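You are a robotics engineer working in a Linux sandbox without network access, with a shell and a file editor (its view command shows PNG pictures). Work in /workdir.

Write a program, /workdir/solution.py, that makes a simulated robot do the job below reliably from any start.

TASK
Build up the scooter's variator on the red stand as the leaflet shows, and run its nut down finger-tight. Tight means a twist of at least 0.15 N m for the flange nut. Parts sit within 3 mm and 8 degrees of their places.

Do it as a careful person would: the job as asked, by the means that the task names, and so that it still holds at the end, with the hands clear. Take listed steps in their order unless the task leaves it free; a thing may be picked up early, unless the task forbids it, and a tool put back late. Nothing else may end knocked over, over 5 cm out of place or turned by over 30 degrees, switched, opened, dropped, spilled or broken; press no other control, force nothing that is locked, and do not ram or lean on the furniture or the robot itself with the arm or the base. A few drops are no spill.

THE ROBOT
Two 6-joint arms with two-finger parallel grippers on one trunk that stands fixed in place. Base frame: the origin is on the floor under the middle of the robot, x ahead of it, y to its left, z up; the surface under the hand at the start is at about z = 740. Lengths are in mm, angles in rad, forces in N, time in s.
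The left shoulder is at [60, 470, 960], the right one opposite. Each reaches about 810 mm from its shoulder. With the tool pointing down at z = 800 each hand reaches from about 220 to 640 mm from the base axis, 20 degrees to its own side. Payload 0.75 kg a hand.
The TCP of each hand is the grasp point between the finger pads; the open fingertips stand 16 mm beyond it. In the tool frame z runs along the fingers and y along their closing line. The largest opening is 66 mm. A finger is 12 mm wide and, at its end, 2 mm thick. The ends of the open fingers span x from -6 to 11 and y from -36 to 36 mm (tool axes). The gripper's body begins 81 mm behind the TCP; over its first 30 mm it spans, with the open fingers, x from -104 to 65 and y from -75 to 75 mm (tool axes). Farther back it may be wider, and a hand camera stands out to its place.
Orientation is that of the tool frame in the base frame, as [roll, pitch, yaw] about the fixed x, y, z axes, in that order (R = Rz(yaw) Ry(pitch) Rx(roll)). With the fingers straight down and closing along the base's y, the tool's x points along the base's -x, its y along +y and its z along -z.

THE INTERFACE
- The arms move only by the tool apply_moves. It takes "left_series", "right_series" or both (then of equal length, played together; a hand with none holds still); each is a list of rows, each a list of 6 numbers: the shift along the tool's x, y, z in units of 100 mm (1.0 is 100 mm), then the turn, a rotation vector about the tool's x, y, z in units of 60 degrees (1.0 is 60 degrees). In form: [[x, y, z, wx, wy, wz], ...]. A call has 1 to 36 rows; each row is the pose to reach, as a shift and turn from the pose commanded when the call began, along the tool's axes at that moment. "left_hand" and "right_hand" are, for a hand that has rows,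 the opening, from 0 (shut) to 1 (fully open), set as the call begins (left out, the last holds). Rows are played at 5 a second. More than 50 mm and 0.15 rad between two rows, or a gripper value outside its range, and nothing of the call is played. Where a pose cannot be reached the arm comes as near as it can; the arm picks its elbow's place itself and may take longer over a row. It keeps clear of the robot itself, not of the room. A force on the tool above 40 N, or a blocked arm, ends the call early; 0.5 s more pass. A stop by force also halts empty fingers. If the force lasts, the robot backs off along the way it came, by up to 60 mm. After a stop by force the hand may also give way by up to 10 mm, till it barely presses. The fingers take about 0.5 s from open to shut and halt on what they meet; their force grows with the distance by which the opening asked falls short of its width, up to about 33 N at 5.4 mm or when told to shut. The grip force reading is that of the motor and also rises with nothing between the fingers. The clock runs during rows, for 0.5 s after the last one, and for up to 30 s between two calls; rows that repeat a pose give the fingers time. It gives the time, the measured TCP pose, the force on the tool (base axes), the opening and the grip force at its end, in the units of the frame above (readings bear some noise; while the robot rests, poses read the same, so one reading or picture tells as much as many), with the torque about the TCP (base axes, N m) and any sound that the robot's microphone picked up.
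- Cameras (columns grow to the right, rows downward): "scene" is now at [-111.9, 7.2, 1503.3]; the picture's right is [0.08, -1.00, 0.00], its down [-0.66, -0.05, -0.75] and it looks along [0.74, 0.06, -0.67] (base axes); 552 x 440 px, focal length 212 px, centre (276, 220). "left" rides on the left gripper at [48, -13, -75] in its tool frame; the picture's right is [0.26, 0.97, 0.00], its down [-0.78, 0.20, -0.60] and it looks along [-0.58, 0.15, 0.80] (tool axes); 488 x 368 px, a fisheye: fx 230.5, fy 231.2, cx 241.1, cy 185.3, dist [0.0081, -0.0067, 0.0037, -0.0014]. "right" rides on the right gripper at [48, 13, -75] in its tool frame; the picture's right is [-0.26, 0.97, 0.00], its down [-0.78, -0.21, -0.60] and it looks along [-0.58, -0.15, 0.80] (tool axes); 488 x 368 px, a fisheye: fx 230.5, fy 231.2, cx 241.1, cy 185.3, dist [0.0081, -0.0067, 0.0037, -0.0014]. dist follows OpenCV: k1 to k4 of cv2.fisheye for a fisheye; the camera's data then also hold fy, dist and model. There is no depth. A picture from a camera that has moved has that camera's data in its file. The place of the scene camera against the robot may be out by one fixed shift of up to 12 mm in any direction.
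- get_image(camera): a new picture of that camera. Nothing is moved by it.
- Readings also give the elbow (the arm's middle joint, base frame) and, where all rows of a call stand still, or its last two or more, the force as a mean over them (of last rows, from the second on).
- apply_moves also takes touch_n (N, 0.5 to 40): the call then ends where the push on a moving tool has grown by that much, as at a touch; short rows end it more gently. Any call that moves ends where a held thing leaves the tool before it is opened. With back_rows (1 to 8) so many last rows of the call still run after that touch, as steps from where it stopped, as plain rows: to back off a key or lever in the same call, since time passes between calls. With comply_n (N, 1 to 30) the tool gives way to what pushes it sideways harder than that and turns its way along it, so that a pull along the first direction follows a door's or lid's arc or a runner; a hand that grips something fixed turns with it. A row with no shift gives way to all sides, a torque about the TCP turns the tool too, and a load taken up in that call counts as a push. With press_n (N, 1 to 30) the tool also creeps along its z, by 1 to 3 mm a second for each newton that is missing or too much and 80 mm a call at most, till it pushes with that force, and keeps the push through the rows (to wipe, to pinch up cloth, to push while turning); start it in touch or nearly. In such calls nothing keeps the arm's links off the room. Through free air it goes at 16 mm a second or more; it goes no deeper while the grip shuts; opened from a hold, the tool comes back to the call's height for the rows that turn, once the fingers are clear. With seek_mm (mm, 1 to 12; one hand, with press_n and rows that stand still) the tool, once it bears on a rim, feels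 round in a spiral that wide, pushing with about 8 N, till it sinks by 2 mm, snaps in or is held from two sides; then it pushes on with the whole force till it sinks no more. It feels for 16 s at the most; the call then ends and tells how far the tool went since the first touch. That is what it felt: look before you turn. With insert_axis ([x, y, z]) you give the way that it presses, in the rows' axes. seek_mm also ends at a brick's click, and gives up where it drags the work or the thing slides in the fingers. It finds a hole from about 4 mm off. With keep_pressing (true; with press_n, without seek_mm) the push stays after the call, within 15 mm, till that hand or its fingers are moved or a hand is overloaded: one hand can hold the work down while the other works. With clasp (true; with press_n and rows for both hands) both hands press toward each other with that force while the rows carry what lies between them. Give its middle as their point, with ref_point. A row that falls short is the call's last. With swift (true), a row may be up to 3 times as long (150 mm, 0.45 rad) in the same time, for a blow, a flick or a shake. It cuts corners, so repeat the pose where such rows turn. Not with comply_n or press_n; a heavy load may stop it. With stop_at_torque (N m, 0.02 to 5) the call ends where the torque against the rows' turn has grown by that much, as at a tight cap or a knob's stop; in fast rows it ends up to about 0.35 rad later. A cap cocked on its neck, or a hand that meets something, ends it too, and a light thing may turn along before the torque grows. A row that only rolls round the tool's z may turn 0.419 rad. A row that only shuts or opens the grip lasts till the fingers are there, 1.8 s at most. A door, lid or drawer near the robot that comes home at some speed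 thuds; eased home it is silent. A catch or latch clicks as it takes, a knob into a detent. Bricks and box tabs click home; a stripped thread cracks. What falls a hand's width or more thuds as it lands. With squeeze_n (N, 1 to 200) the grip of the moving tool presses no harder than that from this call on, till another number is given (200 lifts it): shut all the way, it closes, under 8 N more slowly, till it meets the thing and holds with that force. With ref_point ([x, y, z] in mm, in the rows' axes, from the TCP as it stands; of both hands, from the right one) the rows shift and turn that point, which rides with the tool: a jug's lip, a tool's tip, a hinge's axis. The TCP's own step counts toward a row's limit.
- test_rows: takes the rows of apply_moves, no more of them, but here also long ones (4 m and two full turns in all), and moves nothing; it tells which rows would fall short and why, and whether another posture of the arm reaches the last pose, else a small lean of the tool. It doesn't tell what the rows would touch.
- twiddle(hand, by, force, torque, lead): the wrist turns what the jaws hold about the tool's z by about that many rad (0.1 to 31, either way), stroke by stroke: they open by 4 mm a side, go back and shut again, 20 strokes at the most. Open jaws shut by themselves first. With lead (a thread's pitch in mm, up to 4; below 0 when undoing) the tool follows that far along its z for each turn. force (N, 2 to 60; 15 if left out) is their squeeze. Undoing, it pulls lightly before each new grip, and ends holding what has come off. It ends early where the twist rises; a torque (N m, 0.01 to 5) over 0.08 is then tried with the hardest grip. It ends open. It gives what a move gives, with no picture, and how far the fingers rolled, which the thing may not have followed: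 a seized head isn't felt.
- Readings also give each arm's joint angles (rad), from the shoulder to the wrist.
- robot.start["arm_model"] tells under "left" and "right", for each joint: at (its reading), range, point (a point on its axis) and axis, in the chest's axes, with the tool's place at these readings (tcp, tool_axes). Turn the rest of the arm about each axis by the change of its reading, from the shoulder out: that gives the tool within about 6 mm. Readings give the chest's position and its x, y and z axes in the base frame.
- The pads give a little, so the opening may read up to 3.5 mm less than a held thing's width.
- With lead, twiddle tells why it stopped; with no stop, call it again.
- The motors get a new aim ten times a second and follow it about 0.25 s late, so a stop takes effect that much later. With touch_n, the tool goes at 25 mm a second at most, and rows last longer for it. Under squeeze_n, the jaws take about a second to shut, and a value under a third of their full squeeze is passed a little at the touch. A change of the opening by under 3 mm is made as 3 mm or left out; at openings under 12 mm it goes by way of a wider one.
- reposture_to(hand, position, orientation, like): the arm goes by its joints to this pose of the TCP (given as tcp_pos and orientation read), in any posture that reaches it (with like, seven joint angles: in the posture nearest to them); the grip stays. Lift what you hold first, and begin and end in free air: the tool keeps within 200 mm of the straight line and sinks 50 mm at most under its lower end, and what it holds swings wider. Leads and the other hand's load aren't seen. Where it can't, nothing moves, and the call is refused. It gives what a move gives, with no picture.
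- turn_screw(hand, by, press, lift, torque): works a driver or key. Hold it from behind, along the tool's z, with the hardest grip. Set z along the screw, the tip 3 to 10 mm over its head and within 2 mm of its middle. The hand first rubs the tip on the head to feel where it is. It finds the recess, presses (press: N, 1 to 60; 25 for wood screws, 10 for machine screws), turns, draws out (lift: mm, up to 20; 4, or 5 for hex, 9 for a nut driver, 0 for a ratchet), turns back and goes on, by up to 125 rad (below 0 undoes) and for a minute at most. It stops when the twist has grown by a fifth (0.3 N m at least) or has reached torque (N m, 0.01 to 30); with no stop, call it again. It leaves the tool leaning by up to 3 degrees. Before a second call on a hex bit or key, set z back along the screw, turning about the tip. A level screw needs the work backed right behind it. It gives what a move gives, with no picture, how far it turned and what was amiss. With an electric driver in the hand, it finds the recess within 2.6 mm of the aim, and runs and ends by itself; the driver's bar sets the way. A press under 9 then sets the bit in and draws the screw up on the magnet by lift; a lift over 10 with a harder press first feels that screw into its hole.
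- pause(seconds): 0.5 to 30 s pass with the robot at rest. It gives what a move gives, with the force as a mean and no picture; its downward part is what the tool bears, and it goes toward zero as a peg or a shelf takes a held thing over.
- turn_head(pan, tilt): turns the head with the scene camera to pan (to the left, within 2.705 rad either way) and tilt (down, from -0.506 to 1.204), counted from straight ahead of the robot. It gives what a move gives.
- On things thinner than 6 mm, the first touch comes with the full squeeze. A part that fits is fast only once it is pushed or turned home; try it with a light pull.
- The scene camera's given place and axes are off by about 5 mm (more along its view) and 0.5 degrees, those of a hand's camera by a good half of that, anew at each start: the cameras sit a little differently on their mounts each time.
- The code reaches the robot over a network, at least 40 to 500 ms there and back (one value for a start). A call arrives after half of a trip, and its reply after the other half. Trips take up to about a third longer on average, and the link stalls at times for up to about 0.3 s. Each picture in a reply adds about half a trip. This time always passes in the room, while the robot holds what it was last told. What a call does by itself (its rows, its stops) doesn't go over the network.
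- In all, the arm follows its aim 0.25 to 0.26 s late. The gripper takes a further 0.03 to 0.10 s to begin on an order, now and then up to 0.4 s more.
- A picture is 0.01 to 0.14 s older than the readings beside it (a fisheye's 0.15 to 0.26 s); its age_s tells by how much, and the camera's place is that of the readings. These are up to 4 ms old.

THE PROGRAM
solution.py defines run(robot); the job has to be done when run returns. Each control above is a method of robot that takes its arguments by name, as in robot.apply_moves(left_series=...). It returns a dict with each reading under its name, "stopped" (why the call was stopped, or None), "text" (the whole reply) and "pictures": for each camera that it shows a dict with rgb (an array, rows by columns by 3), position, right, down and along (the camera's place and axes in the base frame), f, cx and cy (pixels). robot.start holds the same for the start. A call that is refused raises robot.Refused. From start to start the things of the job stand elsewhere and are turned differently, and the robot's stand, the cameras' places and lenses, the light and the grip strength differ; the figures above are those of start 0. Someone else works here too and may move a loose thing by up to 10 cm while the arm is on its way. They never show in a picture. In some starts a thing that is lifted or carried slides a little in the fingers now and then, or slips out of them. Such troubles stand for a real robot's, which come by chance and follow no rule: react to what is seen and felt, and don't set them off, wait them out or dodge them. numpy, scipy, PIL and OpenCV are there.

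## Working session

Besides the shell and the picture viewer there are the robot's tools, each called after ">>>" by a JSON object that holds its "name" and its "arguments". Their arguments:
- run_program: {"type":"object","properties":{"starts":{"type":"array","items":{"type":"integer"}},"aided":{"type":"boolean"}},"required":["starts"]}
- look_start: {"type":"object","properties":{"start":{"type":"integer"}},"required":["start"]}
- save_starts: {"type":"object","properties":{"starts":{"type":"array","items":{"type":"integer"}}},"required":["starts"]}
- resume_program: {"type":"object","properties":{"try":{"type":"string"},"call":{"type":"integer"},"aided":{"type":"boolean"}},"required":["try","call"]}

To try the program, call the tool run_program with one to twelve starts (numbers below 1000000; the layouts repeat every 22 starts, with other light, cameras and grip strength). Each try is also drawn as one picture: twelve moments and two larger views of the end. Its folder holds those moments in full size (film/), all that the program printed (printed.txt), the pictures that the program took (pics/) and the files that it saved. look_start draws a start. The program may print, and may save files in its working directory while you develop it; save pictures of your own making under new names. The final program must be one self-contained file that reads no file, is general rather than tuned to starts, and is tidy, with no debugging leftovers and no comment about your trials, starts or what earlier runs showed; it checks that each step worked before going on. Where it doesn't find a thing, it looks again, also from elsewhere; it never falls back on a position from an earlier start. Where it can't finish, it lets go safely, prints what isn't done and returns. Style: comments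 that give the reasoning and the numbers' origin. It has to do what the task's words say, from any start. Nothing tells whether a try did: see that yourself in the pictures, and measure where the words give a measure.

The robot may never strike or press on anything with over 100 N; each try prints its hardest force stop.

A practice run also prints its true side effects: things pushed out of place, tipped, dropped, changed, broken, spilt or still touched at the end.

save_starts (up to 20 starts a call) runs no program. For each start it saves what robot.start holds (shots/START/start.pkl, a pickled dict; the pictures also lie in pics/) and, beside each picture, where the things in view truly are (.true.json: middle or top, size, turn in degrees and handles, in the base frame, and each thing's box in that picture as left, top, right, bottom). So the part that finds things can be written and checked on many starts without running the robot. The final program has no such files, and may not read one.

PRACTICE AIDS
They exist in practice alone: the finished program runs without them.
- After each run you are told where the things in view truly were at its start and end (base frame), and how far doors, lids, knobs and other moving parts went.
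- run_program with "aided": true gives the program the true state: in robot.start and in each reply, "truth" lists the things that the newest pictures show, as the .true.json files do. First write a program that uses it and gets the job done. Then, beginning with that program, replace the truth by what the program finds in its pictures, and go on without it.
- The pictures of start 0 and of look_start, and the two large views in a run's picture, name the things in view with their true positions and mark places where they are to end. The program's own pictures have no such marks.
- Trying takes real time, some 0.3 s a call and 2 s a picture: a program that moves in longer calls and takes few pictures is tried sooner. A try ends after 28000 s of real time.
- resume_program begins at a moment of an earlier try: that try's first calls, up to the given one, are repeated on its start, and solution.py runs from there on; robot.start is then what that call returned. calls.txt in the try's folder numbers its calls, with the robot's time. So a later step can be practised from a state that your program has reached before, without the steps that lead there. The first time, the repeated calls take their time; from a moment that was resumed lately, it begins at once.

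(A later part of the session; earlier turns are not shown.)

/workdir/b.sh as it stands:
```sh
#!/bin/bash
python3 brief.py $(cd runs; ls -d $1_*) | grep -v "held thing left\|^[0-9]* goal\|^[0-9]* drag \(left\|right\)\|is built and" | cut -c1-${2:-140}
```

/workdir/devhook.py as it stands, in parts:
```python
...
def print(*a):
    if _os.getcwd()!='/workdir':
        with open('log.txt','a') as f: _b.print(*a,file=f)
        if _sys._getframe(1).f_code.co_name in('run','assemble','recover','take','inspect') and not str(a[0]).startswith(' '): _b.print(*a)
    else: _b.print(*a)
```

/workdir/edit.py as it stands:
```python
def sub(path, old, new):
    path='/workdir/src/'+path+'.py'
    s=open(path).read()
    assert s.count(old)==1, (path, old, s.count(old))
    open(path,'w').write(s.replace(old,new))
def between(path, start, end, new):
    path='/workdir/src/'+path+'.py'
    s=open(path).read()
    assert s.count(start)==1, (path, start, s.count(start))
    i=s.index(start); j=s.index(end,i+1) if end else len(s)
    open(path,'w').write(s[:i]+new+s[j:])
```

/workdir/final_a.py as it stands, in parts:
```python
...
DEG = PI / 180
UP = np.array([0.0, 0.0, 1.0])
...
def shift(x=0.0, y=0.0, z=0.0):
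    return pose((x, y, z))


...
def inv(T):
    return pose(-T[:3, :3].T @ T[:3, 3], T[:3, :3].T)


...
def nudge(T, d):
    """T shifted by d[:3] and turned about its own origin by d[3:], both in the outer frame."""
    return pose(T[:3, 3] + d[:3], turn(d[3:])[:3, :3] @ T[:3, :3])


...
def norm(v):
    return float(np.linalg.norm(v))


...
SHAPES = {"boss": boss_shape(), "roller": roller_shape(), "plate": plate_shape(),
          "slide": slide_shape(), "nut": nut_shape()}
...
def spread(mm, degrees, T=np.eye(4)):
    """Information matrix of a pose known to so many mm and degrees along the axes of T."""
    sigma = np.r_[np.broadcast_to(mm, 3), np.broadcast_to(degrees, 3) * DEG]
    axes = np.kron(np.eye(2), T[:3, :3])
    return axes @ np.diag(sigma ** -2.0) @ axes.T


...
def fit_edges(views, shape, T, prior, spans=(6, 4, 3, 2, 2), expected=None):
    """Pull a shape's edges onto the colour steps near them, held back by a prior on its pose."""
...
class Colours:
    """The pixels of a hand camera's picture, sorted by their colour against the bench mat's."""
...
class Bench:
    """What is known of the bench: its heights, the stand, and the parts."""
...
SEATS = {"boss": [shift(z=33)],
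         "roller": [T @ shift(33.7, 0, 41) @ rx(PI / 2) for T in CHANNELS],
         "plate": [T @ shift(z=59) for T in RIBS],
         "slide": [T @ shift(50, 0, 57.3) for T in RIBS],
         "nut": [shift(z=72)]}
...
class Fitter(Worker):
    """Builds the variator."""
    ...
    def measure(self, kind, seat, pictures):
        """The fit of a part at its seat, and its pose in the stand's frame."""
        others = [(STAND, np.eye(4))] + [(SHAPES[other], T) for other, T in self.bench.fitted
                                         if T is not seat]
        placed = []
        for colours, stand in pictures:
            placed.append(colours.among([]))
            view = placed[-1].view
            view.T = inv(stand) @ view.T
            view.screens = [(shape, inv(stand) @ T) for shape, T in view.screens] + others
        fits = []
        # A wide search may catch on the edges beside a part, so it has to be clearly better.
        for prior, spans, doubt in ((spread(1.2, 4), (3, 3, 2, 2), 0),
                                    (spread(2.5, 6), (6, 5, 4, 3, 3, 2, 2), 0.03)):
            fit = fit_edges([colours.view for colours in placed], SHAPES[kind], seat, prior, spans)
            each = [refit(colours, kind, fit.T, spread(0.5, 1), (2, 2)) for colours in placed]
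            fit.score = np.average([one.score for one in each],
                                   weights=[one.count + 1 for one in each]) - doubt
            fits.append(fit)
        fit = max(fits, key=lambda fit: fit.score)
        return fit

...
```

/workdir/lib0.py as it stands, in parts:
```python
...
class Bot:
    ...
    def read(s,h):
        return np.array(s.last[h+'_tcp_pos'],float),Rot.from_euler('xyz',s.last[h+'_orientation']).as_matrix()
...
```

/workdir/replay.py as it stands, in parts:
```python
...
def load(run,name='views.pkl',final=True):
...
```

View /tmp/m.png

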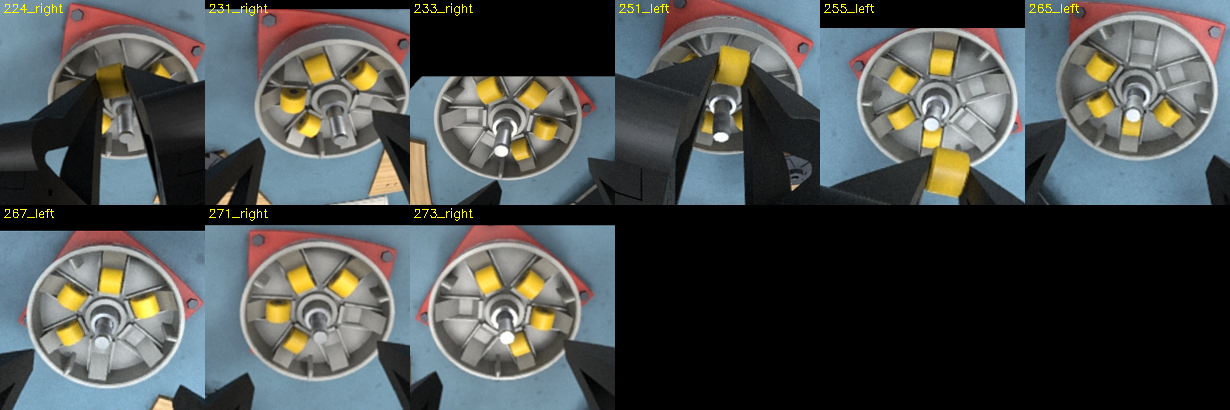

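>>> {"name": "run_program", "arguments": {"starts": [311,318]}}

```text
start 311: the program ran to its end; ended at 1495 s after 683 calls; force stops 0; side effects: none; picture: runs/055_start311/film.png
truly, at the start (base frame, mm): variator pulley middle [495.0, 29.0, 781.0], turned -96.0 degrees; steel boss middle [649.0, 119.0, 751.0], turned 0.0 degrees; ramp plate middle [469.0, -146.0, 762.0], turned 26.0 degrees; roller weight middle [546.0, 175.0, 759.0], turned 102.0 degrees; roller weight middle [521.0, 269.0, 759.0], turned 101.0 degrees; roller weight middle [570.0, -159.0, 759.0], turned 126.0 degrees; roller weight middle [573.0, 307.0, 759.0], turned -160.0 degrees; roller weight middle [598.0, -321.0, 747.0], turned -114.0 degrees; slide piece middle [600.0, 205.0, 757.0], turned -90.0 degrees; slide piece middle [643.0, 274.0, 758.0], turned -77.0 degrees; slide piece middle [494.0, 402.0, 746.0], turned -55.0 degrees; flange nut middle [508.0, -279.0, 755.0], turned 65.0 degrees; parts board middle [540.0, 265.0, 748.0], turned -90.0 degrees; duster middle [509.0, 507.0, 759.0], its own corners [[434.0, 565.0, 769.0], [487.0, 512.0, 741.0], [467.0, 449.0, 741.0], [581.0, 580.0, 741.0]], 28% lying open
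truly, at the end (base frame, mm): variator pulley middle [483.0, 25.0, 781.0], turned -98.0 degrees; ramp plate middle [484.0, 25.0, 799.0], turned 142.0 degrees; slide piece middle [476.0, -24.0, 797.0], turned -98.0 degrees; slide piece middle [445.0, 55.0, 797.0], turned 142.0 degrees; slide piece middle [529.0, 43.0, 797.0], turned 22.0 degrees; flange nut middle [483.0, 25.0, 812.0], turned 128.0 degrees; duster middle [509.0, 507.0, 759.0], its own corners [[434.0, 565.0, 769.0], [487.0, 512.0, 741.0], [467.0, 449.0, 741.0], [581.0, 580.0, 741.0]], 28% lying open; parts board middle [540.0, 265.0, 748.0], turned -90.0 degrees; parts board middle [540.0, -185.0, 748.0], turned -90.0 degrees
no roller is in sight
the variator is built and its nut is tight
the stand is back in its place

start 318: the program ran to its end; ended at 1674 s after 656 calls; force stops 0; side effects: none; picture: runs/055_start318/film.png
truly, at the start (base frame, mm): variator pulley middle [491.0, 8.0, 781.0], turned -8.0 degrees; steel boss middle [474.0, 221.0, 768.0], turned -17.0 degrees; ramp plate middle [464.0, -177.0, 761.0], turned 149.0 degrees; roller weight middle [473.0, 109.0, 759.0], turned -63.0 degrees; roller weight middle [561.0, -255.0, 759.0], turned -90.0 degrees; roller weight middle [504.0, 274.0, 759.0], turned 77.0 degrees; roller weight middle [637.0, -109.0, 747.0], turned 23.0 degrees; roller weight middle [647.0, 263.0, 759.0], turned 135.0 degrees; roller weight middle [659.0, -276.0, 750.0], turned 89.0 degrees; slide piece middle [525.0, 181.0, 758.0], turned -75.0 degrees; slide piece middle [432.0, 289.0, 758.0], turned 110.0 degrees; slide piece middle [577.0, 340.0, 746.0], turned 35.0 degrees; flange nut middle [447.0, -320.0, 755.0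], turned 20.0 degrees; parts board middle [540.0, -235.0, 748.0], turned -90.0 degrees; parts board middle [540.0, 215.0, 748.0], turned -90.0 degrees
truly, at the end (base frame, mm): variator pulley middle [480.0, 6.0, 781.0], turned -7.0 degrees; ramp plate middle [479.0, 6.0, 799.0], turned -128.0 degrees; slide piece middle [449.0, -33.0, 797.0], turned -127.0 degrees; slide piece middle [460.0, 51.0, 797.0], turned 112.0 degrees; slide piece middle [528.0, 0.0, 797.0], turned -8.0 degrees; flange nut middle [480.0, 6.0, 812.0], turned 46.0 degrees; duster middle [509.0, 457.0, 759.0], its own corners [[434.0, 516.0, 769.0], [487.0, 462.0, 741.0], [467.0, 399.0, 741.0], [581.0, 531.0, 741.0]], 28% lying open; parts board middle [537.0, -233.0, 748.0], turned -89.0 degrees; parts board middle [540.0, 215.0, 748.0], turned -90.0 degrees
a roller does not sit well
no nut is in sight
the variator is built and its nut is tight
the stand is back in its place
```

```bash
cd /workdir; ./b.sh 055 | cut -c1-170; grep -n -B12 -A8 "does not sit well" runs/055_start318/log.txt | cut -c1-190 | head -50
```

```text
===== 055_start311 337
12 apart 0.4
56 pre-grasp 28 0.33 (-2.0 -1.8 0.6 | 0.6 0.7 1.7)
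115 feel (0, 0) over (0.2 -0.7 11.2 | -0.1 -0.1 0.1) top 7.0
157 no roller is in sight
322 room 21.0 21.0
323 push left [338.   16.5] [480.8  28. ] cost 30 lean 20 35 twist 4
336 the stand is back in its place
plans b226 b94 b1 r16 r26 r12 r96 r16 r35 r15 p6 s215 s110 s3 s95 s4 s25 n2
===== 055_start318 353
12 apart 0.3
102 forgetting nut [ 443.4 -323.5  755.7] in view 49
160 seat roller 0.33 0.43 180 [29.0 17.6 41.5 | z -0.57 0.82 -0.02 yaw -145.2] (-0.3 0.5 0.8 | -0.1 4.7 0.0)
163 seat roller 0.31 0.43 339 [29.2 17.0 40.2 | z -0.50 0.86 0.14 yaw -152.0] (0.1 -0.8 0.1 | -7.9 -1.9 -0.0)
164 a roller does not sit well
289 no nut is in sight
338 room 26.832815729997478 26.832815729997478
339 push left [333.8  16.8] [478.6   4.3] cost 28 lean 15 45 twist -1
352 the stand is back in its place
plans b1 r14 r14 r13 r194 r11 r22 r126 r28 r128 r16 p6 s2 s4 s223 s105 s4 n2
153-  at grasp (-0.6 0.3 -0.8 | -0.0 -0.0 -0.2)
154-  hold 73 w 13.8 0.78 0.82 47 (-4.0 -0.8 -0.1 | -0.2 -1.6 -0.2)
155-  hold 74 w 13.8 0.82 0.85 40 (-0.8 -0.1 1.4 | -0.6 -0.7 -0.2)
156-  stand in 74 right 0.87 348 (0.5 1.2 2.1 | -0.1 -0.1 -0.2)
157-  feel (0, 0) over (-0.8 -0.2 10.2 | -0.2 0.1 0.1) top 7.0
158-  then (-0.1 0.2 4.9 | -0.2 -0.1 0.0) aim 1.7 [-3.4, -5.9, 7.0]
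159-  stand in 75 right 0.88 435 (-0.8 0.3 1.4 | 0.0 0.1 -0.2)
160-  stand in 76 right 0.91 452 (-0.2 -0.6 0.9 | -0.1 0.1 0.1)
161-  seat roller 0.33 0.43 180 [29.0 17.6 41.5 | z -0.57 0.82 -0.02 yaw -145.2] (-0.3 0.5 0.8 | -0.1 4.7 0.0)
162-  stand in 77 right 0.85 615 (-0.1 0.8 1.4 | -0.1 -0.0 -0.0)
163-  stand in 78 right 0.85 656 (1.0 -0.1 1.8 | -0.0 -0.0 -0.1)
164-  seat roller 0.31 0.43 339 [29.2 17.0 40.2 | z -0.50 0.86 0.14 yaw -152.0] (0.1 -0.8 0.1 | -7.9 -1.9 -0.0)
165:a roller does not sit well
166-CHECKPOINT roller5 call 273 cpu 82
167-  examine 79 [('roller', '0.69', '[365.8 37.5 783.4 | z 0.22 -0.44 0.87 yaw 89.0]'), ('roller', '0.58', '[362.8 36.8 788.4 | z -0.51 -0.86 0.02 yaw 73.9]')]
168-  examine 80 [('roller', '0.76', '[365.7 37.4 783.4 | z 0.22 -0.42 0.88 yaw 119.2]'), ('roller', '0.56', '[362.8 36.7 788.5 | z -0.51 -0.86 0.02 yaw 72.1]')]
169-plan roller cost 128 ('left', 20, 'lean 23', 27, False, '')
170-  pre-grasp 81 0.62 (0.6 0.6 -0.6 | 0.2 0.8 3.3)
171-  at grasp (-5.8 -2.0 -4.1 | -0.2 -0.8 0.4)
172-  hold 82 w 18.6 0.54 0.59 91 (-0.4 0.2 1.1 | -0.2 2.4 0.3)
173-  hold 83 w 18.6 0.61 0.65 94 (0.4 -0.1 0.4 | -0.0 2.4 0.0)
```

```bash
cd /workdir && awk '/plan roller/{p=$0} /hold/{h=$0} /stand in/{s=$0} /feel/{print p; print h; print s; print} /then|seat roller/{print} /CHECKPOINT roller6/{exit}' runs/055_start311/log.txt | sed -n '6,60p' | cut -c1-150
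```

```text
plan roller cost 16 ('left', 15, 'lean 1', 27, True, '')
  hold 43 w 13.9 0.74 0.78 55 (0.3 -0.2 -0.9 | 0.1 1.0 -0.3)
  stand in 43 left 0.91 439 (-0.0 0.1 0.5 | 0.1 -0.1 0.0)
  feel (0, 0) over (0.2 -2.1 12.6 | -0.1 -0.3 0.1) top 7.0
  then (0.1 -2.0 5.3 | -0.2 -0.3 0.2) aim 2.9 [3.0, -6.8, 12.0]
  seat roller 0.72 0.85 170 [-28.2 -16.8 41.1 | z 0.50 -0.86 -0.02 yaw 30.3] (0.9 0.1 0.4 | 1.3 0.3 0.0)
plan roller cost 26 ('right', 15, 'lean 1', 27, True, '')
  hold 49 w 13.9 0.51 0.56 70 (0.1 0.0 -0.3 | -0.1 -0.0 0.2)
  stand in 49 right 0.83 517 (0.1 0.4 0.6 | -0.4 -0.1 -0.0)
  feel (0, 0) over (-0.0 -0.9 11.1 | -0.0 0.2 0.1) top 7.0
  then (0.9 0.4 9.9 | 0.2 -0.3 -0.1) aim 7.3 [-5.4, -8.6, 8.4]
  seat roller 0.66 0.76 174 [29.1 -16.1 41.0 | z 0.49 0.87 0.02 yaw 150.8] (0.4 0.0 0.6 | -1.2 0.8 0.0)
plan roller cost 12 ('left', 15, 'lean 0', 27, True, '')
  hold 55 w 13.9 0.58 0.62 58 (0.6 -0.3 -1.3 | 0.1 0.1 -0.2)
  stand in 55 left 0.81 504 (-0.9 -1.2 0.4 | 0.1 -0.2 0.1)
  feel (0, 0) over (0.7 -0.3 11.6 | -0.3 -0.2 -0.0) top 7.0
  then (0.4 -1.2 5.3 | -0.4 -0.2 0.1) aim 1.7 [0.6, 1.8, 8.2]
plan roller cost 12 ('left', 15, 'lean 0', 27, True, '')
  hold 56 w 13.9 0.65 0.69 53 (-0.3 0.1 0.5 | 0.1 0.2 0.1)
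  stand in 56 left 0.77 463 (-0.3 -0.9 0.7 | 0.1 -0.3 0.1)
  feel (0, 0) over (0.2 -0.7 11.2 | -0.1 -0.1 0.1) top 7.0
  then (-0.5 0.3 2.2 | -0.0 -0.0 0.0) aim 1.7 [1.7, -3.2, 5.3]
  seat roller 0.65 0.73 168 [-0.0 -34.4 41.0 | z 1.00 -0.00 0.02 yaw 89.9] (-0.7 0.0 -0.0 | -1.1 -0.1 -0.0)
plan roller cost 16 ('right', 15, 'lean 3', 27, True, '')
  hold 67 w 13.9 0.53 0.57 56 (-0.9 -0.4 0.7 | -0.0 -1.3 0.1)
  stand in 67 right 0.77 466 (0.4 1.4 0.2 | -0.0 -0.2 -0.0)
  feel (0, 0) over (0.4 -1.5 10.0 | 0.0 -0.1 -0.0) top 7.0
  then (-0.6 -0.3 1.6 | -0.1 -0.1 0.1) aim 1.7 [-8.3, -13.7, 4.9]
  seat roller 0.77 0.87 167 [28.9 17.3 41.4 | z -0.51 0.86 0.03 yaw -149.1] (0.1 0.4 0.5 | -1.9 0.9 0.0)
plan roller cost 35 ('right', 15, 'lean 30', 27, True, '')
  hold 75 w 13.9 0.54 0.60 59 (0.3 0.0 -0.1 | -0.1 0.1 -0.0)
  stand in 75 right 0.90 493 (-0.5 -0.3 0.4 | -0.2 0.0 0.0)
  feel (0, 0) over (0.4 1.4 11.3 | 0.1 -0.2 -0.1) top 7.0
  then (-1.3 0.1 2.3 | -0.4 0.2 -0.0) aim 1.7 [8.6, 12.7, 12.6]
  seat roller 0.58 0.80 143 [0.8 32.8 41.4 | z 1.00 -0.00 -0.01 yaw 90.5] (-1.0 -0.2 0.8 | 0.8 0.4 0.0)
plan roller cost 15 ('left', 15, 'lean 4', 27, True, '')
  hold 99 w 13.9 0.73 0.77 56 (0.2 0.0 -0.4 | 0.1 0.5 -0.4)
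  stand in 99 left 0.88 475 (-0.5 -0.3 0.6 | 0.0 -0.2 -0.0)
  feel (0, 0) over (1.5 -0.6 12.9 | -0.3 -0.4 0.2) top 7.0
  then (1.1 0.9 3.6 | 0.0 -0.0 -0.0) aim 1.7 [-3.0, 6.0, 7.1]
  seat roller 0.67 0.76 179 [-29.8 17.1 41.6 | z -0.51 -0.86 -0.01 yaw -30.8] (-0.6 0.6 0.1 | 0.8 -0.8 -0.0)
```

```bash
cd /workdir && cat > t66.py <<'E'
import glob,re,numpy as np
rows=[];sc=[]
for f in sorted(glob.glob('runs/0[345]*/log.txt')):
    L=open(f).read().split('\n')
    for i,l in enumerate(L):
        if l.startswith('  seat roller'): sc.append((float(l.split()[2]),f[5:17],i))
        if 'feel' in l and l.endswith('top 7.0') and L[i+1].startswith('  then'):
            m=re.match(r'  then \((\S+) (\S+) (\S+) \|.*aim (\S+) \[(.*)\]',L[i+1]); h,aim=float(m[3]),float(m[4]); fz=float(m[5].split(',')[2])
            res='?'
            for k in L[i+2:i+16]:
                if 'feel' in k or 'does not go in' in k: res='again'; break
                if 'does not sit' in k: res='BAD'; break
                if k.startswith('CHECK'): res='ok'; break
            s=[k for k in L[i-3:i] if 'stand in' in k]; dz=float(re.search(r'\((\S+) (\S+) (\S+) \|',s[-1])[3]) if s else 0
            rows.append((aim,h,res,fz,dz,f[5:17]))
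print(len(rows))
for res in 'ok','again','BAD':
    r=[x for x in rows if x[2]==res]
    print(res,len(r),'aim1.7:',np.percentile([x[1] for x in r if x[0]<1.75] or [0],[0,10,50,90,97,100]).round(1),len([x for x in r if x[0]<1.75]))
    print('   h-aim',np.percentile([x[1]-x[0] for x in r] or [0],[0,10,50,90,97,100]).round(1))
print([x for x in rows if x[2]=='BAD'])
print(sorted([(x[0],x[1],x[3],x[4]) for x in rows if x[2]=='again']))
print(sorted([(x[0],x[1],x[3],x[4]) for x in rows if x[2]=='ok' and x[1]-x[0]>2.2]))
sc.sort(); print(len(sc),sc[:22])
E
python3 t66.py
```

```text
248
ok 228 aim1.7: [-0.9  1.3  2.5  4.1  4.9  5.2] 182
   h-aim [-2.6 -0.4  1.   2.6  3.2  3.5]
again 17 aim1.7: [5.2 5.3 5.5 6.2 6.6 6.8] 17
   h-aim [3.5 3.6 3.8 4.5 4.9 5.1]
BAD 3 aim1.7: [3.8 3.9 4.3 4.8 4.9 4.9] 3
   h-aim [2.1 2.2 2.6 3.1 3.2 3.2]
[(1.7, 3.8, 'BAD', 4.8, 0.8, '039_start233'), (1.7, 4.3, 'BAD', 4.6, 1.5, '040_start237'), (1.7, 4.9, 'BAD', 7.0, 2.1, '055_start318')]
[(1.7, 5.2, 6.0, 0.8), (1.7, 5.3, 8.2, 0.4), (1.7, 5.3, 12.7, 0.5), (1.7, 5.4, 12.0, 0.7), (1.7, 5.5, 4.5, 1.4), (1.7, 5.5, 4.6, 1.0), (1.7, 5.5, 5.5, 1.1), (1.7, 5.5, 7.4, 0.5), (1.7, 5.5, 7.5, 0.4), (1.7, 5.8, 4.8, 1.0), (1.7, 5.8, 5.7, 0.4), (1.7, 5.9, 6.7, 0.6), (1.7, 5.9, 7.5, 0.0), (1.7, 6.2, 5.6, -0.0), (1.7, 6.2, 8.1, 0.2), (1.7, 6.3, 5.7, 1.1), (1.7, 6.8, 6.7, 2.4)]
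[(1.7, 4.0, 2.6, 0.5), (1.7, 4.0, 4.0, 0.2), (1.7, 4.0, 7.0, 0.4), (1.7, 4.1, 3.3, 1.6), (1.7, 4.1, 5.3, 1.1), (1.7, 4.1, 7.2, -1.6), (1.7, 4.1, 13.2, 1.0), (1.7, 4.3, 9.6, 0.1), (1.7, 4.4, 2.8, 0.4), (1.7, 4.4, 4.1, -0.8), (1.7, 4.4, 11.4, 0.9), (1.7, 4.5, 3.6, 0.6), (1.7, 4.5, 4.3, 1.5), (1.7, 4.5, 5.3, 1.5), (1.7, 4.5, 5.4, -0.5), (1.7, 4.5, 6.8, 0.2), (1.7, 4.6, 7.9, 0.7), (1.7, 4.8, 6.9, 1.1), (1.7, 4.9, 4.0, 1.8), (1.7, 4.9, 6.7, -0.1), (1.7, 4.9, 11.3, 0.5), (1.7, 5.0, 4.3, 1.3), (1.7, 5.1, 7.3, 1.3), (1.7, 5.2, 6.9, -0.5), (1.7, 5.2, 8.1, 0.8), (1.8, 4.2, 10.3, -0.0), (1.9, 4.4, 11.1, 0.3), (1.9, 4.5, 7.6, 1.2), (1.9, 5.2, 8.9, 1.1), (2.0, 4.7, 8.7, 0.2), (2.1, 4.5, 8.3, 0.9), (2.1, 4.6, 1.8, 0.1), (2.2, 4.6, 6.3, 0.7), (2.3, 4.7, 6.1, 0.1), (2.3, 5.8, 7.9, 1.0), (2.4, 5.3, 10.7, -0.8), (2.5, 5.3, 8.3, 0.5), (2.8, 5.1, 5.2, 0.2), (2.9, 5.3, 12.0, 0.5), (3.0, 5.3, 7.0, 0.6), (6.0, 8.6, 6.2, 0.3), (7.3, 9.9, 8.4, 0.6)]
608 [(0.19, '040_start237', 98), (0.29, '039_start233', 148), (0.3, '040_start237', 101), (0.31, '055_start318', 163), (0.32, '039_start233', 145), (0.33, '055_start318', 160), (0.38, '040_start238', 93), (0.41, '039_start232', 183), (0.42, '040_start241', 73), (0.42, '049_start272', 98), (0.43, '039_start234', 69), (0.44, '039_start232', 178), (0.45, '039_start234', 175), (0.47, '039_start232', 179), (0.47, '039_start232', 180), (0.48, '040_start239', 168), (0.49, '039_start232', 115), (0.49, '046_start251', 169), (0.49, '050_start276', 85), (0.5, '040_start240', 152), (0.51, '050_start282', 91), (0.52, '046_start262', 149)]
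```

```bash
cd /workdir && cat src/h_find.py
```

```text
# ---------------------------------------------------------------- finding things in pictures

# The ways each part can rest: which of its own directions points up, and how many quarter
# turns it is from the way it goes in.
RESTS = {"boss": [((0, 0, 1), 0), ((1, 0, 0), 1)],
         "roller": [((1, 0, 0), 0), ((0, 0, 1), 1)],
         "plate": [((0, 0, 1), 0)],
         "nut": [((0, 0, 1), 0), ((0, 1, 0.2), 1), ((0, 0, -1), 2)],
         "slide": [((0, 0, 1), 0), ((1, 0, 0), 1), ((-1, 0, 0), 1), ((0, 1, 0), 1),
                   ((0, -1, 0), 1), ((0, 0, -1), 2)]}
# The turn about its own z after which a part looks the same.
SYMMETRY = {"boss": 0, "roller": 0, "plate": 120 * DEG, "nut": 60 * DEG, "slide": 2 * PI}


def upright(up):
    """The least turn that makes this direction point up."""
    up = unit(up)
    axis = np.cross(up, UP) if abs(up[2]) < 0.9999 else np.array([1.0, 0, 0])
    return turn(unit(axis) * np.arccos(np.clip(up[2], -1, 1)))


def attitudes(kind, ups, step):
    """All the different looks of a part with one of these directions up, step apart."""
    for up in ups:
        if abs(unit(up)[2]) > 0.9999:
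            period = SYMMETRY[kind]
        else:
            period = PI if SYMMETRY[kind] == 0 and up[2] == 0 else 2 * PI
        for yaw in np.arange(0, period + 1e-6 - step / 2 * (period > 0), step):
            yield rz(yaw) @ upright(up)


def askew(kind):
    """Directions that may point up when a part leans on something."""
    if SYMMETRY[kind] == 0:
        return [(np.sin(a), 0, np.cos(a)) for a in np.radians([22, 45, 68])]
    if kind == "slide":
        return [up for up in itertools.product((-1, 0, 1), repeat=3) if np.abs(up).sum() > 1]
    tilts = [11] if kind == "plate" else [22, 45]
    turns = np.arange(0, SYMMETRY[kind] - 0.01, 30 * DEG)
    return [(np.sin(a) * np.cos(b), np.sin(a) * np.sin(b), np.cos(a))
            for a in np.radians(tilts) for b in turns]


def foot(shape, T):
    """How far a posed shape reaches below its origin."""
    return -(shape.corners @ T[2, :3]).min()


def overlap(colours, kind, T):
    """The share of the part's outline, and of the band round it, that has the right colour."""
    view, shape = colours.view, SHAPES[kind]
    if kind == "boss":  # it mirrors whatever is round it, but it does hide the stand's edges
        gone = colours.hides(shape, T)
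        return np.clip((gone.sum() + 4) / (len(gone) + 4) / 0.8, 0, 1)
    uv = view.pixel(carry(T, shape.corners))
    low = np.maximum(uv.min(0).astype(int) - 4, 0)
    high = np.minimum(uv.max(0).astype(int) + 6, view.rgb.shape[1::-1])
    if (high - low < 3).any():
        return 0.0
    window = np.s_[low[1]:high[1], low[0]:high[0]]
    rays = view.ray(np.dstack(np.mgrid[window][::-1]).reshape(-1, 2))
    hit = view.reach(rays, [(shape, T)]) < view.reach(rays, view.screens)
    hit = hit.reshape(high[::-1] - low[::-1])
    hit, mask = map(ndimage.binary_fill_holes, (hit, colours.masks[COLOUR[kind]][window]))
    mask = np.where(colours.glare[window], hit, mask)
    counted = ndimage.binary_dilation(hit, iterations=4) & colours.open[window]
    return (hit & mask & counted).sum() / (((hit | mask) & counted).sum() + 10)


def refit(colours, kind, T, prior, spans=(4, 3, 3, 2, 2)):
    """The fit near T, with a score from 0 to 1 for edges and colour together."""
    fit = fit_edges([colours.view], SHAPES[kind], T, prior, spans)
    fit.kind = kind
    fit.score = fit.agree * overlap(colours, kind, fit.T) * min(fit.count / 30, 1)
    return fit


def hypotheses(colours, kind, uv, floors, ups, loose, keep=6):
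    """The best fits of a part that shows at pixel uv and touches one of these floors."""
    view, shape = colours.view, SHAPES[kind]
    found = []
    for R in attitudes(kind, ups, 8 * DEG if kind == "plate" else 20 * DEG):
        for floor in floors:
            z = floor + foot(shape, R)
            T = pose(view.on_level(uv, z)) @ R
            # A patch's middle is off the part's by up to half the part's size.
            angle = (0.7 if kind == "boss" else 0.3) * shape.radius / norm(T[:3, 3] - view.eye)
            T, score = sweep(view, shape, T, angle, max(1.5, angle * view.f[0] / 6))
            found.append((score, pose(view.on_level(view.pixel(T[:3, 3]), z), T[:3, :3])))
    found.sort(key=lambda item: -item[0])
    prior = spread((5, 5, 4), (12, 12, 15)) if loose else spread((5, 5, 1.2), (2, 2, 15))
    spans = (6, 5, 4, 3, 2, 2) if loose else (4, 3, 3, 2, 2)
    return [refit(colours, kind, T, prior, spans) for _, T in found[:keep]]


def recognise(colours, kinds, p, bench, thorough=True):
    """What lies at p, and how: fits, best first."""
    uv, fits = colours.view.pixel(p), []
    for kind in kinds:
        floors = bench.floors(p, SHAPES[kind].radius + 3)
        ups = [up for up, _ in RESTS[kind]]
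        fits += hypotheses(colours, kind, uv, floors, ups, kind == "plate")
    if thorough and (len(floors) > 1 or max(fit.score for fit in fits) < 0.6):
        for kind in kinds:
            for fit in hypotheses(colours, kind, uv, floors[:1] + 2, askew(kind), True):
                fit.score *= 1 if kind == "plate" else 0.92  # the freer fit must earn its place
                fits.append(fit)
    return sorted(fits, key=lambda fit: -fit.score)


def track(colours, kind, T, mm=4.0):
    """The fit of a part that lies within so many millimetres of T, at the same height."""
    view = colours.view
    found = sweep(view, SHAPES[kind], T, mm / norm(T[:3, 3] - view.eye), 1.5)[0]
    T = pose(view.on_level(view.pixel(found[:3, 3]), T[2, 3]), T[:3, :3])
    return refit(colours, kind, T, spread((3, 3, 1.2), (2.5, 2.5, 8)))


def cross_check(pictures, fit):
    """A fit made good in several pictures at once, which also tells its height."""
    joint = fit_edges([colours.view for colours in pictures], SHAPES[fit.kind], fit.T,
                      spread(3, (4, 4, 8)), (5, 4, 3, 3, 2))
    # From one picture to the next the camera's pose errs by about 0.7 mm.
    each = [refit(colours, fit.kind, joint.T, spread(0.7, 1.5), (3, 2, 2)) for colours in pictures]
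    joint.kind = fit.kind
    joint.score = np.average([one.score for one in each], weights=[one.count + 1 for one in each])
    return joint


def alike(a, b):
    """Whether two fits show the same part lying the same way in the same place."""
    if a.kind != b.kind or norm((a.T - b.T)[:3, 3]) > 5:
        return False
    turns = [gap(a.T @ spin, b.T)[3:] for spin in lookalikes(a.kind)]
    return min(map(norm, turns)) < 25 * DEG


def lookalikes(kind):
    """The turns that leave a part as it was (every 15 degrees, for a round one)."""
    if SYMMETRY[kind]:
        return [rz(a) for a in np.arange(0, 2 * PI - 0.01, SYMMETRY[kind])]
    return [rz(a) @ rx(flip) for a in np.radians(range(0, 360, 15)) for flip in (0, PI)]


def distinct(fits, most=3):
    """The best fits that differ from each other."""
    kept = []
    for fit in sorted(fits, key=lambda fit: -fit.score):
        if len(kept) < most and not any(alike(fit, other) for other in kept):
            kept.append(fit)
    return kept


def resting(view, fit, bench):
    """A fit's pose as the grasps need it: not sunk into the bench, and a round part's x level."""
    T, shape = fit.T, SHAPES[fit.kind]
    # Blur makes a small part look smaller, and so up to 4 mm farther away.
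    lowest = bench.floors(T[:3, 3], shape.radius + 3)[0] - 1 + foot(shape, T)
    if 0 < lowest - T[2, 3] < 5:
        T = pose(view.on_level(view.pixel(T[:3, 3]), lowest), T[:3, :3])
    return levelled(fit.kind, T)


def levelled(kind, T):
    if SYMMETRY[kind] or abs(T[2, 2]) > 0.97:
        return T
    x = unit(np.cross(UP, T[:3, 2]))
    return pose(T[:3, 3], np.c_[x, np.cross(T[:3, 2], x), T[:3, 2]])


def patches(colours, bench, colour, but=None):
    """The patches of a colour that nothing known accounts for: middle, area, and if it is whole."""
    view = colours.view
    # A stray yellow or green part also shows on the stand or the plate, or before the leaflet.
    bare = [LUMP]
    if colour != "grey":
        bare += [STAND, SHAPES["plate"]] + [shape for shape, _ in bench.fixtures]
    known = [solid for solid in bench.solids(but) if solid[0] not in bare]
    mask = colours.masks[colour] & ~colours.covered(known, 3)
    # Grey also arises where wood and mat blur together, but only a pixel or two wide.
    if colour == "grey":
        mask = cv2.morphologyEx(mask.astype(np.uint8), cv2.MORPH_OPEN, np.ones((3, 3), np.uint8))
    cut = ndimage.binary_dilation(~colours.open, iterations=2)
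    for p, area, pixels in colours.blobs(mask, BOARD + 4):
        ray, length = unit(p - view.eye), norm(p - view.eye)
        if view.reach(ray[None], bench.fixtures)[0] < length:  # it is only printed on the leaflet
            continue
        nearer = min(view.reach(ray[None], bench.assembly())[0] - 8, length)
        p, area = view.eye + nearer * ray, area * (nearer / length) ** 2
        if area > 90 and bench.in_bounds(p) and nearer < 400:
            yield p, area, not (pixels & cut).any()


def note_small_parts(pictures, bench):
    """List the yellow and green things, each where its nearest picture shows it."""
    for colour in "yellow", "green":
        seen = [(norm(p - colours.view.eye), p, colours.view) for colours in pictures
                for p, area, whole in patches(colours, bench, colour) if whole and area < 1800]
        for distance, p, view in sorted(seen, key=lambda item: item[0]):
            if all(norm(np.cross(part.p - view.eye, unit(p - view.eye))) > 11 + 0.02 * distance
                   for part in bench.parts if part.colour == colour):
                if bench.from_stud(p) > RIM:
                    p = view.on_level(view.pixel(p), min(bench.floor(p), BOARD) + 8)
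                bench.parts.append(Part(colour, pose(p)))


def forget_missing(colours, bench):
    """Strike off the yellow and green things that a close picture ought to show, and does not."""
    view = colours.view
    for part in list(bench.parts):
        points = part.p + np.r_[ring(4, 0, 6), ring(9, 0, 12)]
        if part.colour != "grey" and norm(part.p - view.eye) < 230 \
                and view.sees(points, bench.solids(part)).all():
            u, v = view.pixel(points).round().astype(int).T
            possible = colours.masks[part.colour] | colours.glare | ~colours.open
            if not possible[v, u].any():
                print("  forgetting", part.kind or part.colour, part.p, "in view", view.index)  #D
                bench.parts.remove(part)


def note_steel_part(pictures, bench, kind, of_stand):
    """The plate and the boss are grey like much else, so their edges have to show as well.

    Where neither shows clearly on the bench, it may have fallen onto the stand.
    """
    least, most = (3000, 14000) if kind == "plate" else (90, 1800)
    seen = [(norm(p - colours.view.eye) + 150 * (not whole), p, colours) for colours in pictures
            for p, area, whole in patches(colours, bench, "grey") if least < area < most]
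    tried, best = [], (0.25, None)
    for _, p, colours in sorted(seen, key=lambda item: item[0]):
        if sum(norm(p - other) < 25 for other in tried) >= 2 or best[0] > 0.55:
            continue
        tried.append(p)
        for fit in recognise(colours, [kind], p, bench, kind == "plate")[:2]:
            views = [c.view for c in pictures if norm(c.view.eye - p) < 380
                     and c.view.sees(fit.T[None, :3, 3], bench.assembly())[0]]
            support = sorted(sweep(view, SHAPES[kind], fit.T, 0.012, 1.5)[1] for view in views)
            score = np.sqrt(fit.score * max(sum(support[-3:]), 0) / 3)
            score *= 0.6 ** sum(norm(fit.T[:3, 3] - decoy) < 25 for decoy in bench.decoys)
            print("  ", kind, P6(fit.T), "%.2f %.2f" % (fit.score, score), np.round(support, 2).tolist())  #D
            best = max(best, (score, fit.T), key=lambda item: item[0])
    if best[0] < 0.45 and of_stand:
        fit = rummage(of_stand, bench, kind)
        [dev_mark(colours.view, kind, fit.T, "rummage %.2f" % fit.score) for colours in of_stand]  #D
        if fit.score > max(best[0], 0.33):  # the stand's own edges give up to 0.32
            best = fit.score, levelled(kind, fit.T)
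    if best[1] is not None:
        bench.parts.append(Part("grey", best[1], kind))


def lying_ways(bench, shape, starts, span):
    """Poses in which a round part may come to rest within span of the stud.

    It is put down at places 11 mm apart, and tipped this way and that while it sinks by it.
    """
    stud = bench.stand[:3, 3]
    grid = stud + np.mgrid[-200:200:2, -200:200:2, 30:31].reshape(3, -1).T
    eye = stud + 1e4 * UP
    tops = eye[2] - first_hit(eye, unit(grid - eye), bench.assembly())
    tops = ndimage.maximum_filter(np.maximum(tops, bench.floor(grid)).reshape(200, 200), 2)
    points = np.concatenate([ring(r, z, int(r) + 4) for r_in, r_out, z0, z1 in shape.tubes
                             for r in np.arange(r_out, r_in, -7)
                             for z in np.linspace(z0, z1, int((z1 - z0) / 7) + 2)])
    places = [p for p in itertools.product(range(-132, 133, 11), repeat=2) if norm(p) < span]
    R = np.array([T[:3, :3] for T in starts] * len(places))
    places = np.repeat(places, len(starts), 0)

    def heights(R):
        x, y, z = (R @ points.T).swapaxes(0, 1)
        i, j = (((d + places[:, k, None] + 201) / 2).astype(int) for k, d in enumerate((x, y)))
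        return (tops[i, j] - z).max(1)

    z = heights(R)
    for k, angle in enumerate(np.geomspace(0.25, 0.03, 50)):
        tipped = turn(angle * rz(2.4 * k)[:3, 0])[:3, :3] @ R
        lower = heights(tipped)
        R[lower < z], z = tipped[lower < z], np.minimum(z, lower)
    return [pose(p, attitude) for p, attitude in zip(np.c_[stud[:2] + places, z], R)]


def rummage(pictures, bench, kind):
    """The best fit of the plate or the boss on or against the stand, which is as grey as they."""
    pictures = [colours.among(bench.assembly()) for colours in pictures]
    views = [colours.view for colours in pictures]
    if kind == "plate":
        shape, starts, span = DISC, [np.eye(4)], RIM + 65
    else:
        shape, starts, span = SHAPES[kind], [*attitudes(kind, [UP, (1, 0, 0)], 18 * DEG)], RIM + 35
    found = []
    for T in lying_ways(bench, shape, starts, span):
        swept = [sweep(view, shape, T, 6 / norm(T[:3, 3] - view.eye), 2) for view in views]
        hidden = sum((colours.hides(shape, T) - 0.4).sum() for colours in pictures)
        found.append((sum(score for _, score in swept) + 2 * hidden / len(shape.points),
                      max(swept, key=lambda item: item[1])[0]))
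    fits = []
    for _, T in sorted(found, key=lambda item: -item[0])[:40]:
        fit = fit_edges(views, shape, T, spread(6, 10), (8, 6, 5, 4, 3, 3))
        if kind == "plate":
            fit.T = max((fit.T @ rz(a * DEG) for a in range(0, 120, 5)), key=lambda T: sum(
                likeness(view, SHAPES[kind], [T], 1.2)[0] for view in views))
        fit.kind = kind
        if not any(alike(fit, other) for other in fits):
            fits.append(cross_check(pictures, fit))
    print("  rummage", [("%.2f" % f.score, P6(f.T)) for f in distinct(fits)])  #D
    return max(fits, key=lambda fit: fit.score)


def sight_stand(view, T, screens=(), search=0.0):
    """Fit the stand near T; search is how far (rad) it may be off in the picture."""
    view = copy.copy(view)
    view.screens = view.screens + list(screens)
    if not search:
        return fit_edges([view], STAND, T, spread(3, 1.5), (4, 3, 2, 2))
    away = T[:3, 3] - view.eye
    starts = [sweep(view, STAND, pose(farther * search * away) @ T @ rz(a * search), search)
              for a in (-0.5, 0, 0.5) for farther in (-0.3, 0, 0.3)]
    starts.sort(key=lambda item: -item[1])
    fit = max((fit_edges([view], STAND, T, spread(15, 5), (6, 4, 4, 3, 3, 2, 2, 2))
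               for T, _ in starts[:3]), key=lambda fit: fit.agree)
    # From far off, the first fit may stop short.
    return sight_stand(view, fit.T, search=2 * DEG) if search > 4 * DEG else fit


def discover_stand(colours):
    """The stand's pose from one picture, but for half a turn; None if it does not show."""
    view = colours.view
    red = np.zeros((0, 2))
    for p, area, pixels in colours.blobs(colours.masks["red"], TABLE + 11):
        if area > 300 and 250 < p[0] < 720 and abs(p[1]) < 400:  # on the bench, within reach
            red = np.r_[red, np.argwhere(pixels)[:, ::-1]]
    if len(red) < 150:
        return None
    corners = view.on_level(red, TABLE + 11)[:, :2]
    middle = (np.percentile(corners, 1, 0) + np.percentile(corners, 99, 0)) / 2
    T = shift(*middle, TABLE)
    # Before the arm is calibrated, the bench may seem over a centimetre higher or lower.
    for step, blur in (6, 2.5), (2, 1.2):
        grid = np.mgrid[-13:14, -13:14, -2:3].reshape(3, -1).T * [step, step, 0.8 * step + 2]
        poses = [shift(*d) @ T for d in grid]
        T = poses[likeness(view, ROUND, poses, blur).argmax()]
    T = fit_edges([view], ROUND, T, spread(10, 3), (4, 4, 3, 3)).T
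    turns = sorted(((likeness(view, STAND, [T @ rz(a)], 1.5)[0], a)
                    for a in np.radians(range(0, 180, 3))), reverse=True)
    return max((fit_edges([view], STAND, T @ rz(a), spread(10, 4)) for _, a in turns[:4]),
               key=lambda fit: fit.agree)
```

```bash
cd /workdir && python3 - <<'E'
exec(open('edit.py').read())
sub('k_steps','''        fits = []
        # A wide search may catch on the edges beside a part, so it has to be clearly better.
        for prior, spans, doubt in ((spread(1.2, 4), (3, 3, 2, 2), 0),
                                    (spread(2.5, 6), (6, 5, 4, 3, 3, 2, 2), 0.03)):
            fit = fit_edges([colours.view for colours in placed], SHAPES[kind], seat, prior, spans)
''','''        # A wide search may catch on the edges beside a part, so it has to be clearly better.
        wide = spread(2.5, 6), (6, 5, 4, 3, 3, 2, 2)
        searches, fits = [(seat, spread(1.2, 4), (3, 3, 2, 2), 0), (seat, *wide, 0.03)], []
        if kind == "roller":  # one that has tipped off a wall of its channel covers the same spot
            searches += [(shift(z=2.5) @ seat @ T, *wide, 0.1) for T in TIPPED]
        for start, prior, spans, doubt in searches:
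            fit = fit_edges([colours.view for colours in placed], SHAPES[kind], start, prior, spans)
''')
sub('k_steps','''            fits.append(fit)
        fit = max(fits, key=lambda fit: fit.score)
''','''            fits.append(fit)
        _LAST["scores"] = [round(float(fit.score), 2) for fit in fits]  #D
        fit = max(fits, key=lambda fit: fit.score)
''')
E
grep -n "def lookalikes" -A6 src/h_find.py | head -8; cat dev.py | head -20; grep -n "fitted.append" src/*.py
```

```text
141:def lookalikes(kind):
142-    """The turns that leave a part as it was (every 15 degrees, for a round one)."""
143-    if SYMMETRY[kind]:
144-        return [rz(a) for a in np.arange(0, 2 * PI - 0.01, SYMMETRY[kind])]
145-    return [rz(a) @ rx(flip) for a in np.radians(range(0, 360, 15)) for flip in (0, PI)]
146-
147-
import glob,pickle,json,sys,time
for f in sorted(glob.glob('/workdir/src/*.py')): exec(compile(open(f).read(),f,'exec'))
exec(open('/workdir/devhook.py').read())
np.set_printoptions(suppress=True,linewidth=200,precision=2)
def camT(p):
    u,_,v=np.linalg.svd(np.c_[p['right'],p['down'],p['along']]); return pose(p['position'],u@v)
def overlay(view,items,scale=2,box=None,gain=1.0):
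    im=cv2.resize(np.clip(view.rgb*gain,0,255).astype(np.uint8),None,fx=scale,fy=scale,interpolation=cv2.INTER_CUBIC)
    for k,(shape,T) in enumerate(items):
        pts,_=view.edges(shape,T)
        for uv in (view.pixel(carry(T,pts))+0.5)*scale-0.5:
            cv2.circle(im,(int(uv[0]*16),int(uv[1]*16)),10,[(255,0,255),(255,0,0),(0,0,255),(0,255,255)][k%4],-1,cv2.LINE_AA,4)
    if box is not None:
        c,r=box; c=(np.array(c)*scale).astype(int); r=int(r*scale)
        im=cv2.copyMakeBorder(im,2*r,2*r,2*r,2*r,0); c=np.clip(c,-r,[im.shape[1]-3*r-2*r+r,im.shape[0]-3*r-2*r+r])+2*r; im=im[c[1]-r:c[1]+r,c[0]-r:c[0]+r]
    return im
def save(ims,cols=2,out='/tmp/m.png',rot=True,labels=None):
    H=max(i.shape[0] for i in ims);W=max(i.shape[1] for i in ims)
    rows=(len(ims)+cols-1)//cols; M=np.zeros((rows*H,cols*W,3),np.uint8)
    for k,i in enumerate(ims):
src/k_steps.py:411:        self.bench.fitted.append((kind, seat))
```

```bash
cd /workdir && python3 - <<'E'
exec(open('edit.py').read())
sub('k_steps','''            searches += [(shift(z=2.5) @ seat @ T, *wide, 0.1) for T in TIPPED]
''','''            tip = np.cross(UP, seat[:3, 2]) * 60 * DEG
            searches += [(nudge(seat, np.r_[2.5 * UP, way * tip]), *wide, 0.1) for way in (1, -1)]
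''')
E
cat > t67.py <<'E'
from replay import *
import random
random.seed(1)
runs=sys.argv[1:]
for run in runs:
    arms,V=load(run)
    groups={}
    seen=[]
    last=None; G=[]
    for v in V:
        st=[T for k,T,l in v.marks if k=='stand']
        ms=[(T,l) for k,T,l in v.marks if k=='roller' and l.startswith('seat')]
        if not ms or not st: last=None; continue
        if last is None: G.append([])
        last=v; G[-1].append((v,st[0],ms))
    placed=[]
    for g in G:
        ks=[]
        for T,l in g[0][2]:
            P=inv(g[0][1])@T; k=int(np.argmin([norm((P-S)[:3,3]) for S in SEATS['roller']]))
            if k not in ks: ks.append(k)
        for k in ks:
            if k not in placed: placed.append(k)
        for k in ks:
            w=Fitter.__new__(Fitter); w.bench=Bench(); w.bench.fitted=[('boss',SEATS['boss'][0])]+[('roller',SEATS['roller'][j]) for j in placed]
            pics=[(Colours(v),v.T@S) for v,S,_ in g[:2]]
            t=time.time(); fit=w.measure('roller',SEATS['roller'][k],pics); s=_LAST['scores']
            print(run[4:],g[0][0].index,k,s,'%.2f'%(max(s[:2])-max(s[2:])),'%.1fs'%(time.time()-t))
E
python3 t67.py 055_start318 039_start233 040_start237 040_start238 039_start232 > /tmp/a.txt 2>&1 &
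python3 t67.py 040_start241 049_start272 039_start234 040_start239 046_start251 050_start276 > /tmp/b.txt 2>&1; wait; cat /tmp/a.txt /tmp/b.txt | wc -l; cat /tmp/a.txt /tmp/b.txt | awk '{print $(NF-1), $0}' | sort -n | head -16
```

```text
10
                                                                      ^^^^^                                                                       ^^^^^
                                                                      ^^^^^                                                                       ^^^^^
call Traceback (most recent call last):
call Traceback (most recent call last):
fit=w.measure('roller',SEATS['roller'][k],pics);     t=time.time(); fit=w.measure('roller',SEATS['roller'][k],pics); s=_LAST['scores']
fit=w.measure('roller',SEATS['roller'][k],pics);     t=time.time(); fit=w.measure('roller',SEATS['roller'][k],pics); s=_LAST['scores']
in   File "/workdir/t67.py", line 27, in <module>
in   File "/workdir/t67.py", line 27, in <module>
not NameError: name '_LAST' is not defined
not NameError: name '_LAST' is not defined
```

```bash
cd /workdir && sed -i 's/^import random/import random; from replay import _LAST/' t67.py && (python3 t67.py 055_start318 039_start233 040_start237 040_start238 039_start232 > /tmp/a.txt 2>&1 &
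python3 t67.py 040_start241 049_start272 039_start234 040_start239 046_start251 050_start276 > /tmp/b.txt 2>&1; wait); cat /tmp/a.txt /tmp/b.txt | wc -l; cat /tmp/a.txt /tmp/b.txt | awk '{print $(NF-1), $0}' | sort -n | head -16
```

```text
69
-0.39 start237 43 4 [0.19, 0.2, 0.59, 0.12] -0.39 0.2s
-0.29 start233 67 1 [0.28, 0.32, 0.22, 0.61] -0.29 0.2s
-0.24 start318 75 0 [0.3, 0.32, 0.27, 0.56] -0.24 0.2s
0.15 start238 45 5 [0.37, 0.38, 0.2, 0.23] 0.15 0.2s
0.16 start272 46 0 [0.42, 0.4, 0.21, 0.26] 0.16 0.2s
0.17 start241 35 0 [0.41, 0.38, 0.21, 0.24] 0.17 0.3s
0.18 start234 32 1 [0.44, 0.43, 0.24, 0.26] 0.18 0.2s
0.22 start232 50 5 [0.49, 0.47, 0.27, 0.18] 0.22 0.2s
0.26 start276 39 4 [0.49, 0.46, 0.12, 0.23] 0.26 0.3s
0.27 start232 43 2 [0.55, 0.52, 0.16, 0.28] 0.27 0.2s
0.29 start276 52 5 [0.54, 0.51, 0.25, 0.15] 0.29 0.2s
0.32 start232 79 1 [0.55, 0.52, 0.23, 0.16] 0.32 0.2s
0.32 start239 77 3 [0.54, 0.62, 0.3, 0.17] 0.32 0.2s
0.33 start232 66 0 [0.59, 0.56, 0.19, 0.26] 0.33 0.2s
0.34 start232 37 4 [0.56, 0.53, 0.22, 0.22] 0.34 0.2s
0.34 start233 37 5 [0.55, 0.57, 0.23, 0.21] 0.34 0.2s
```

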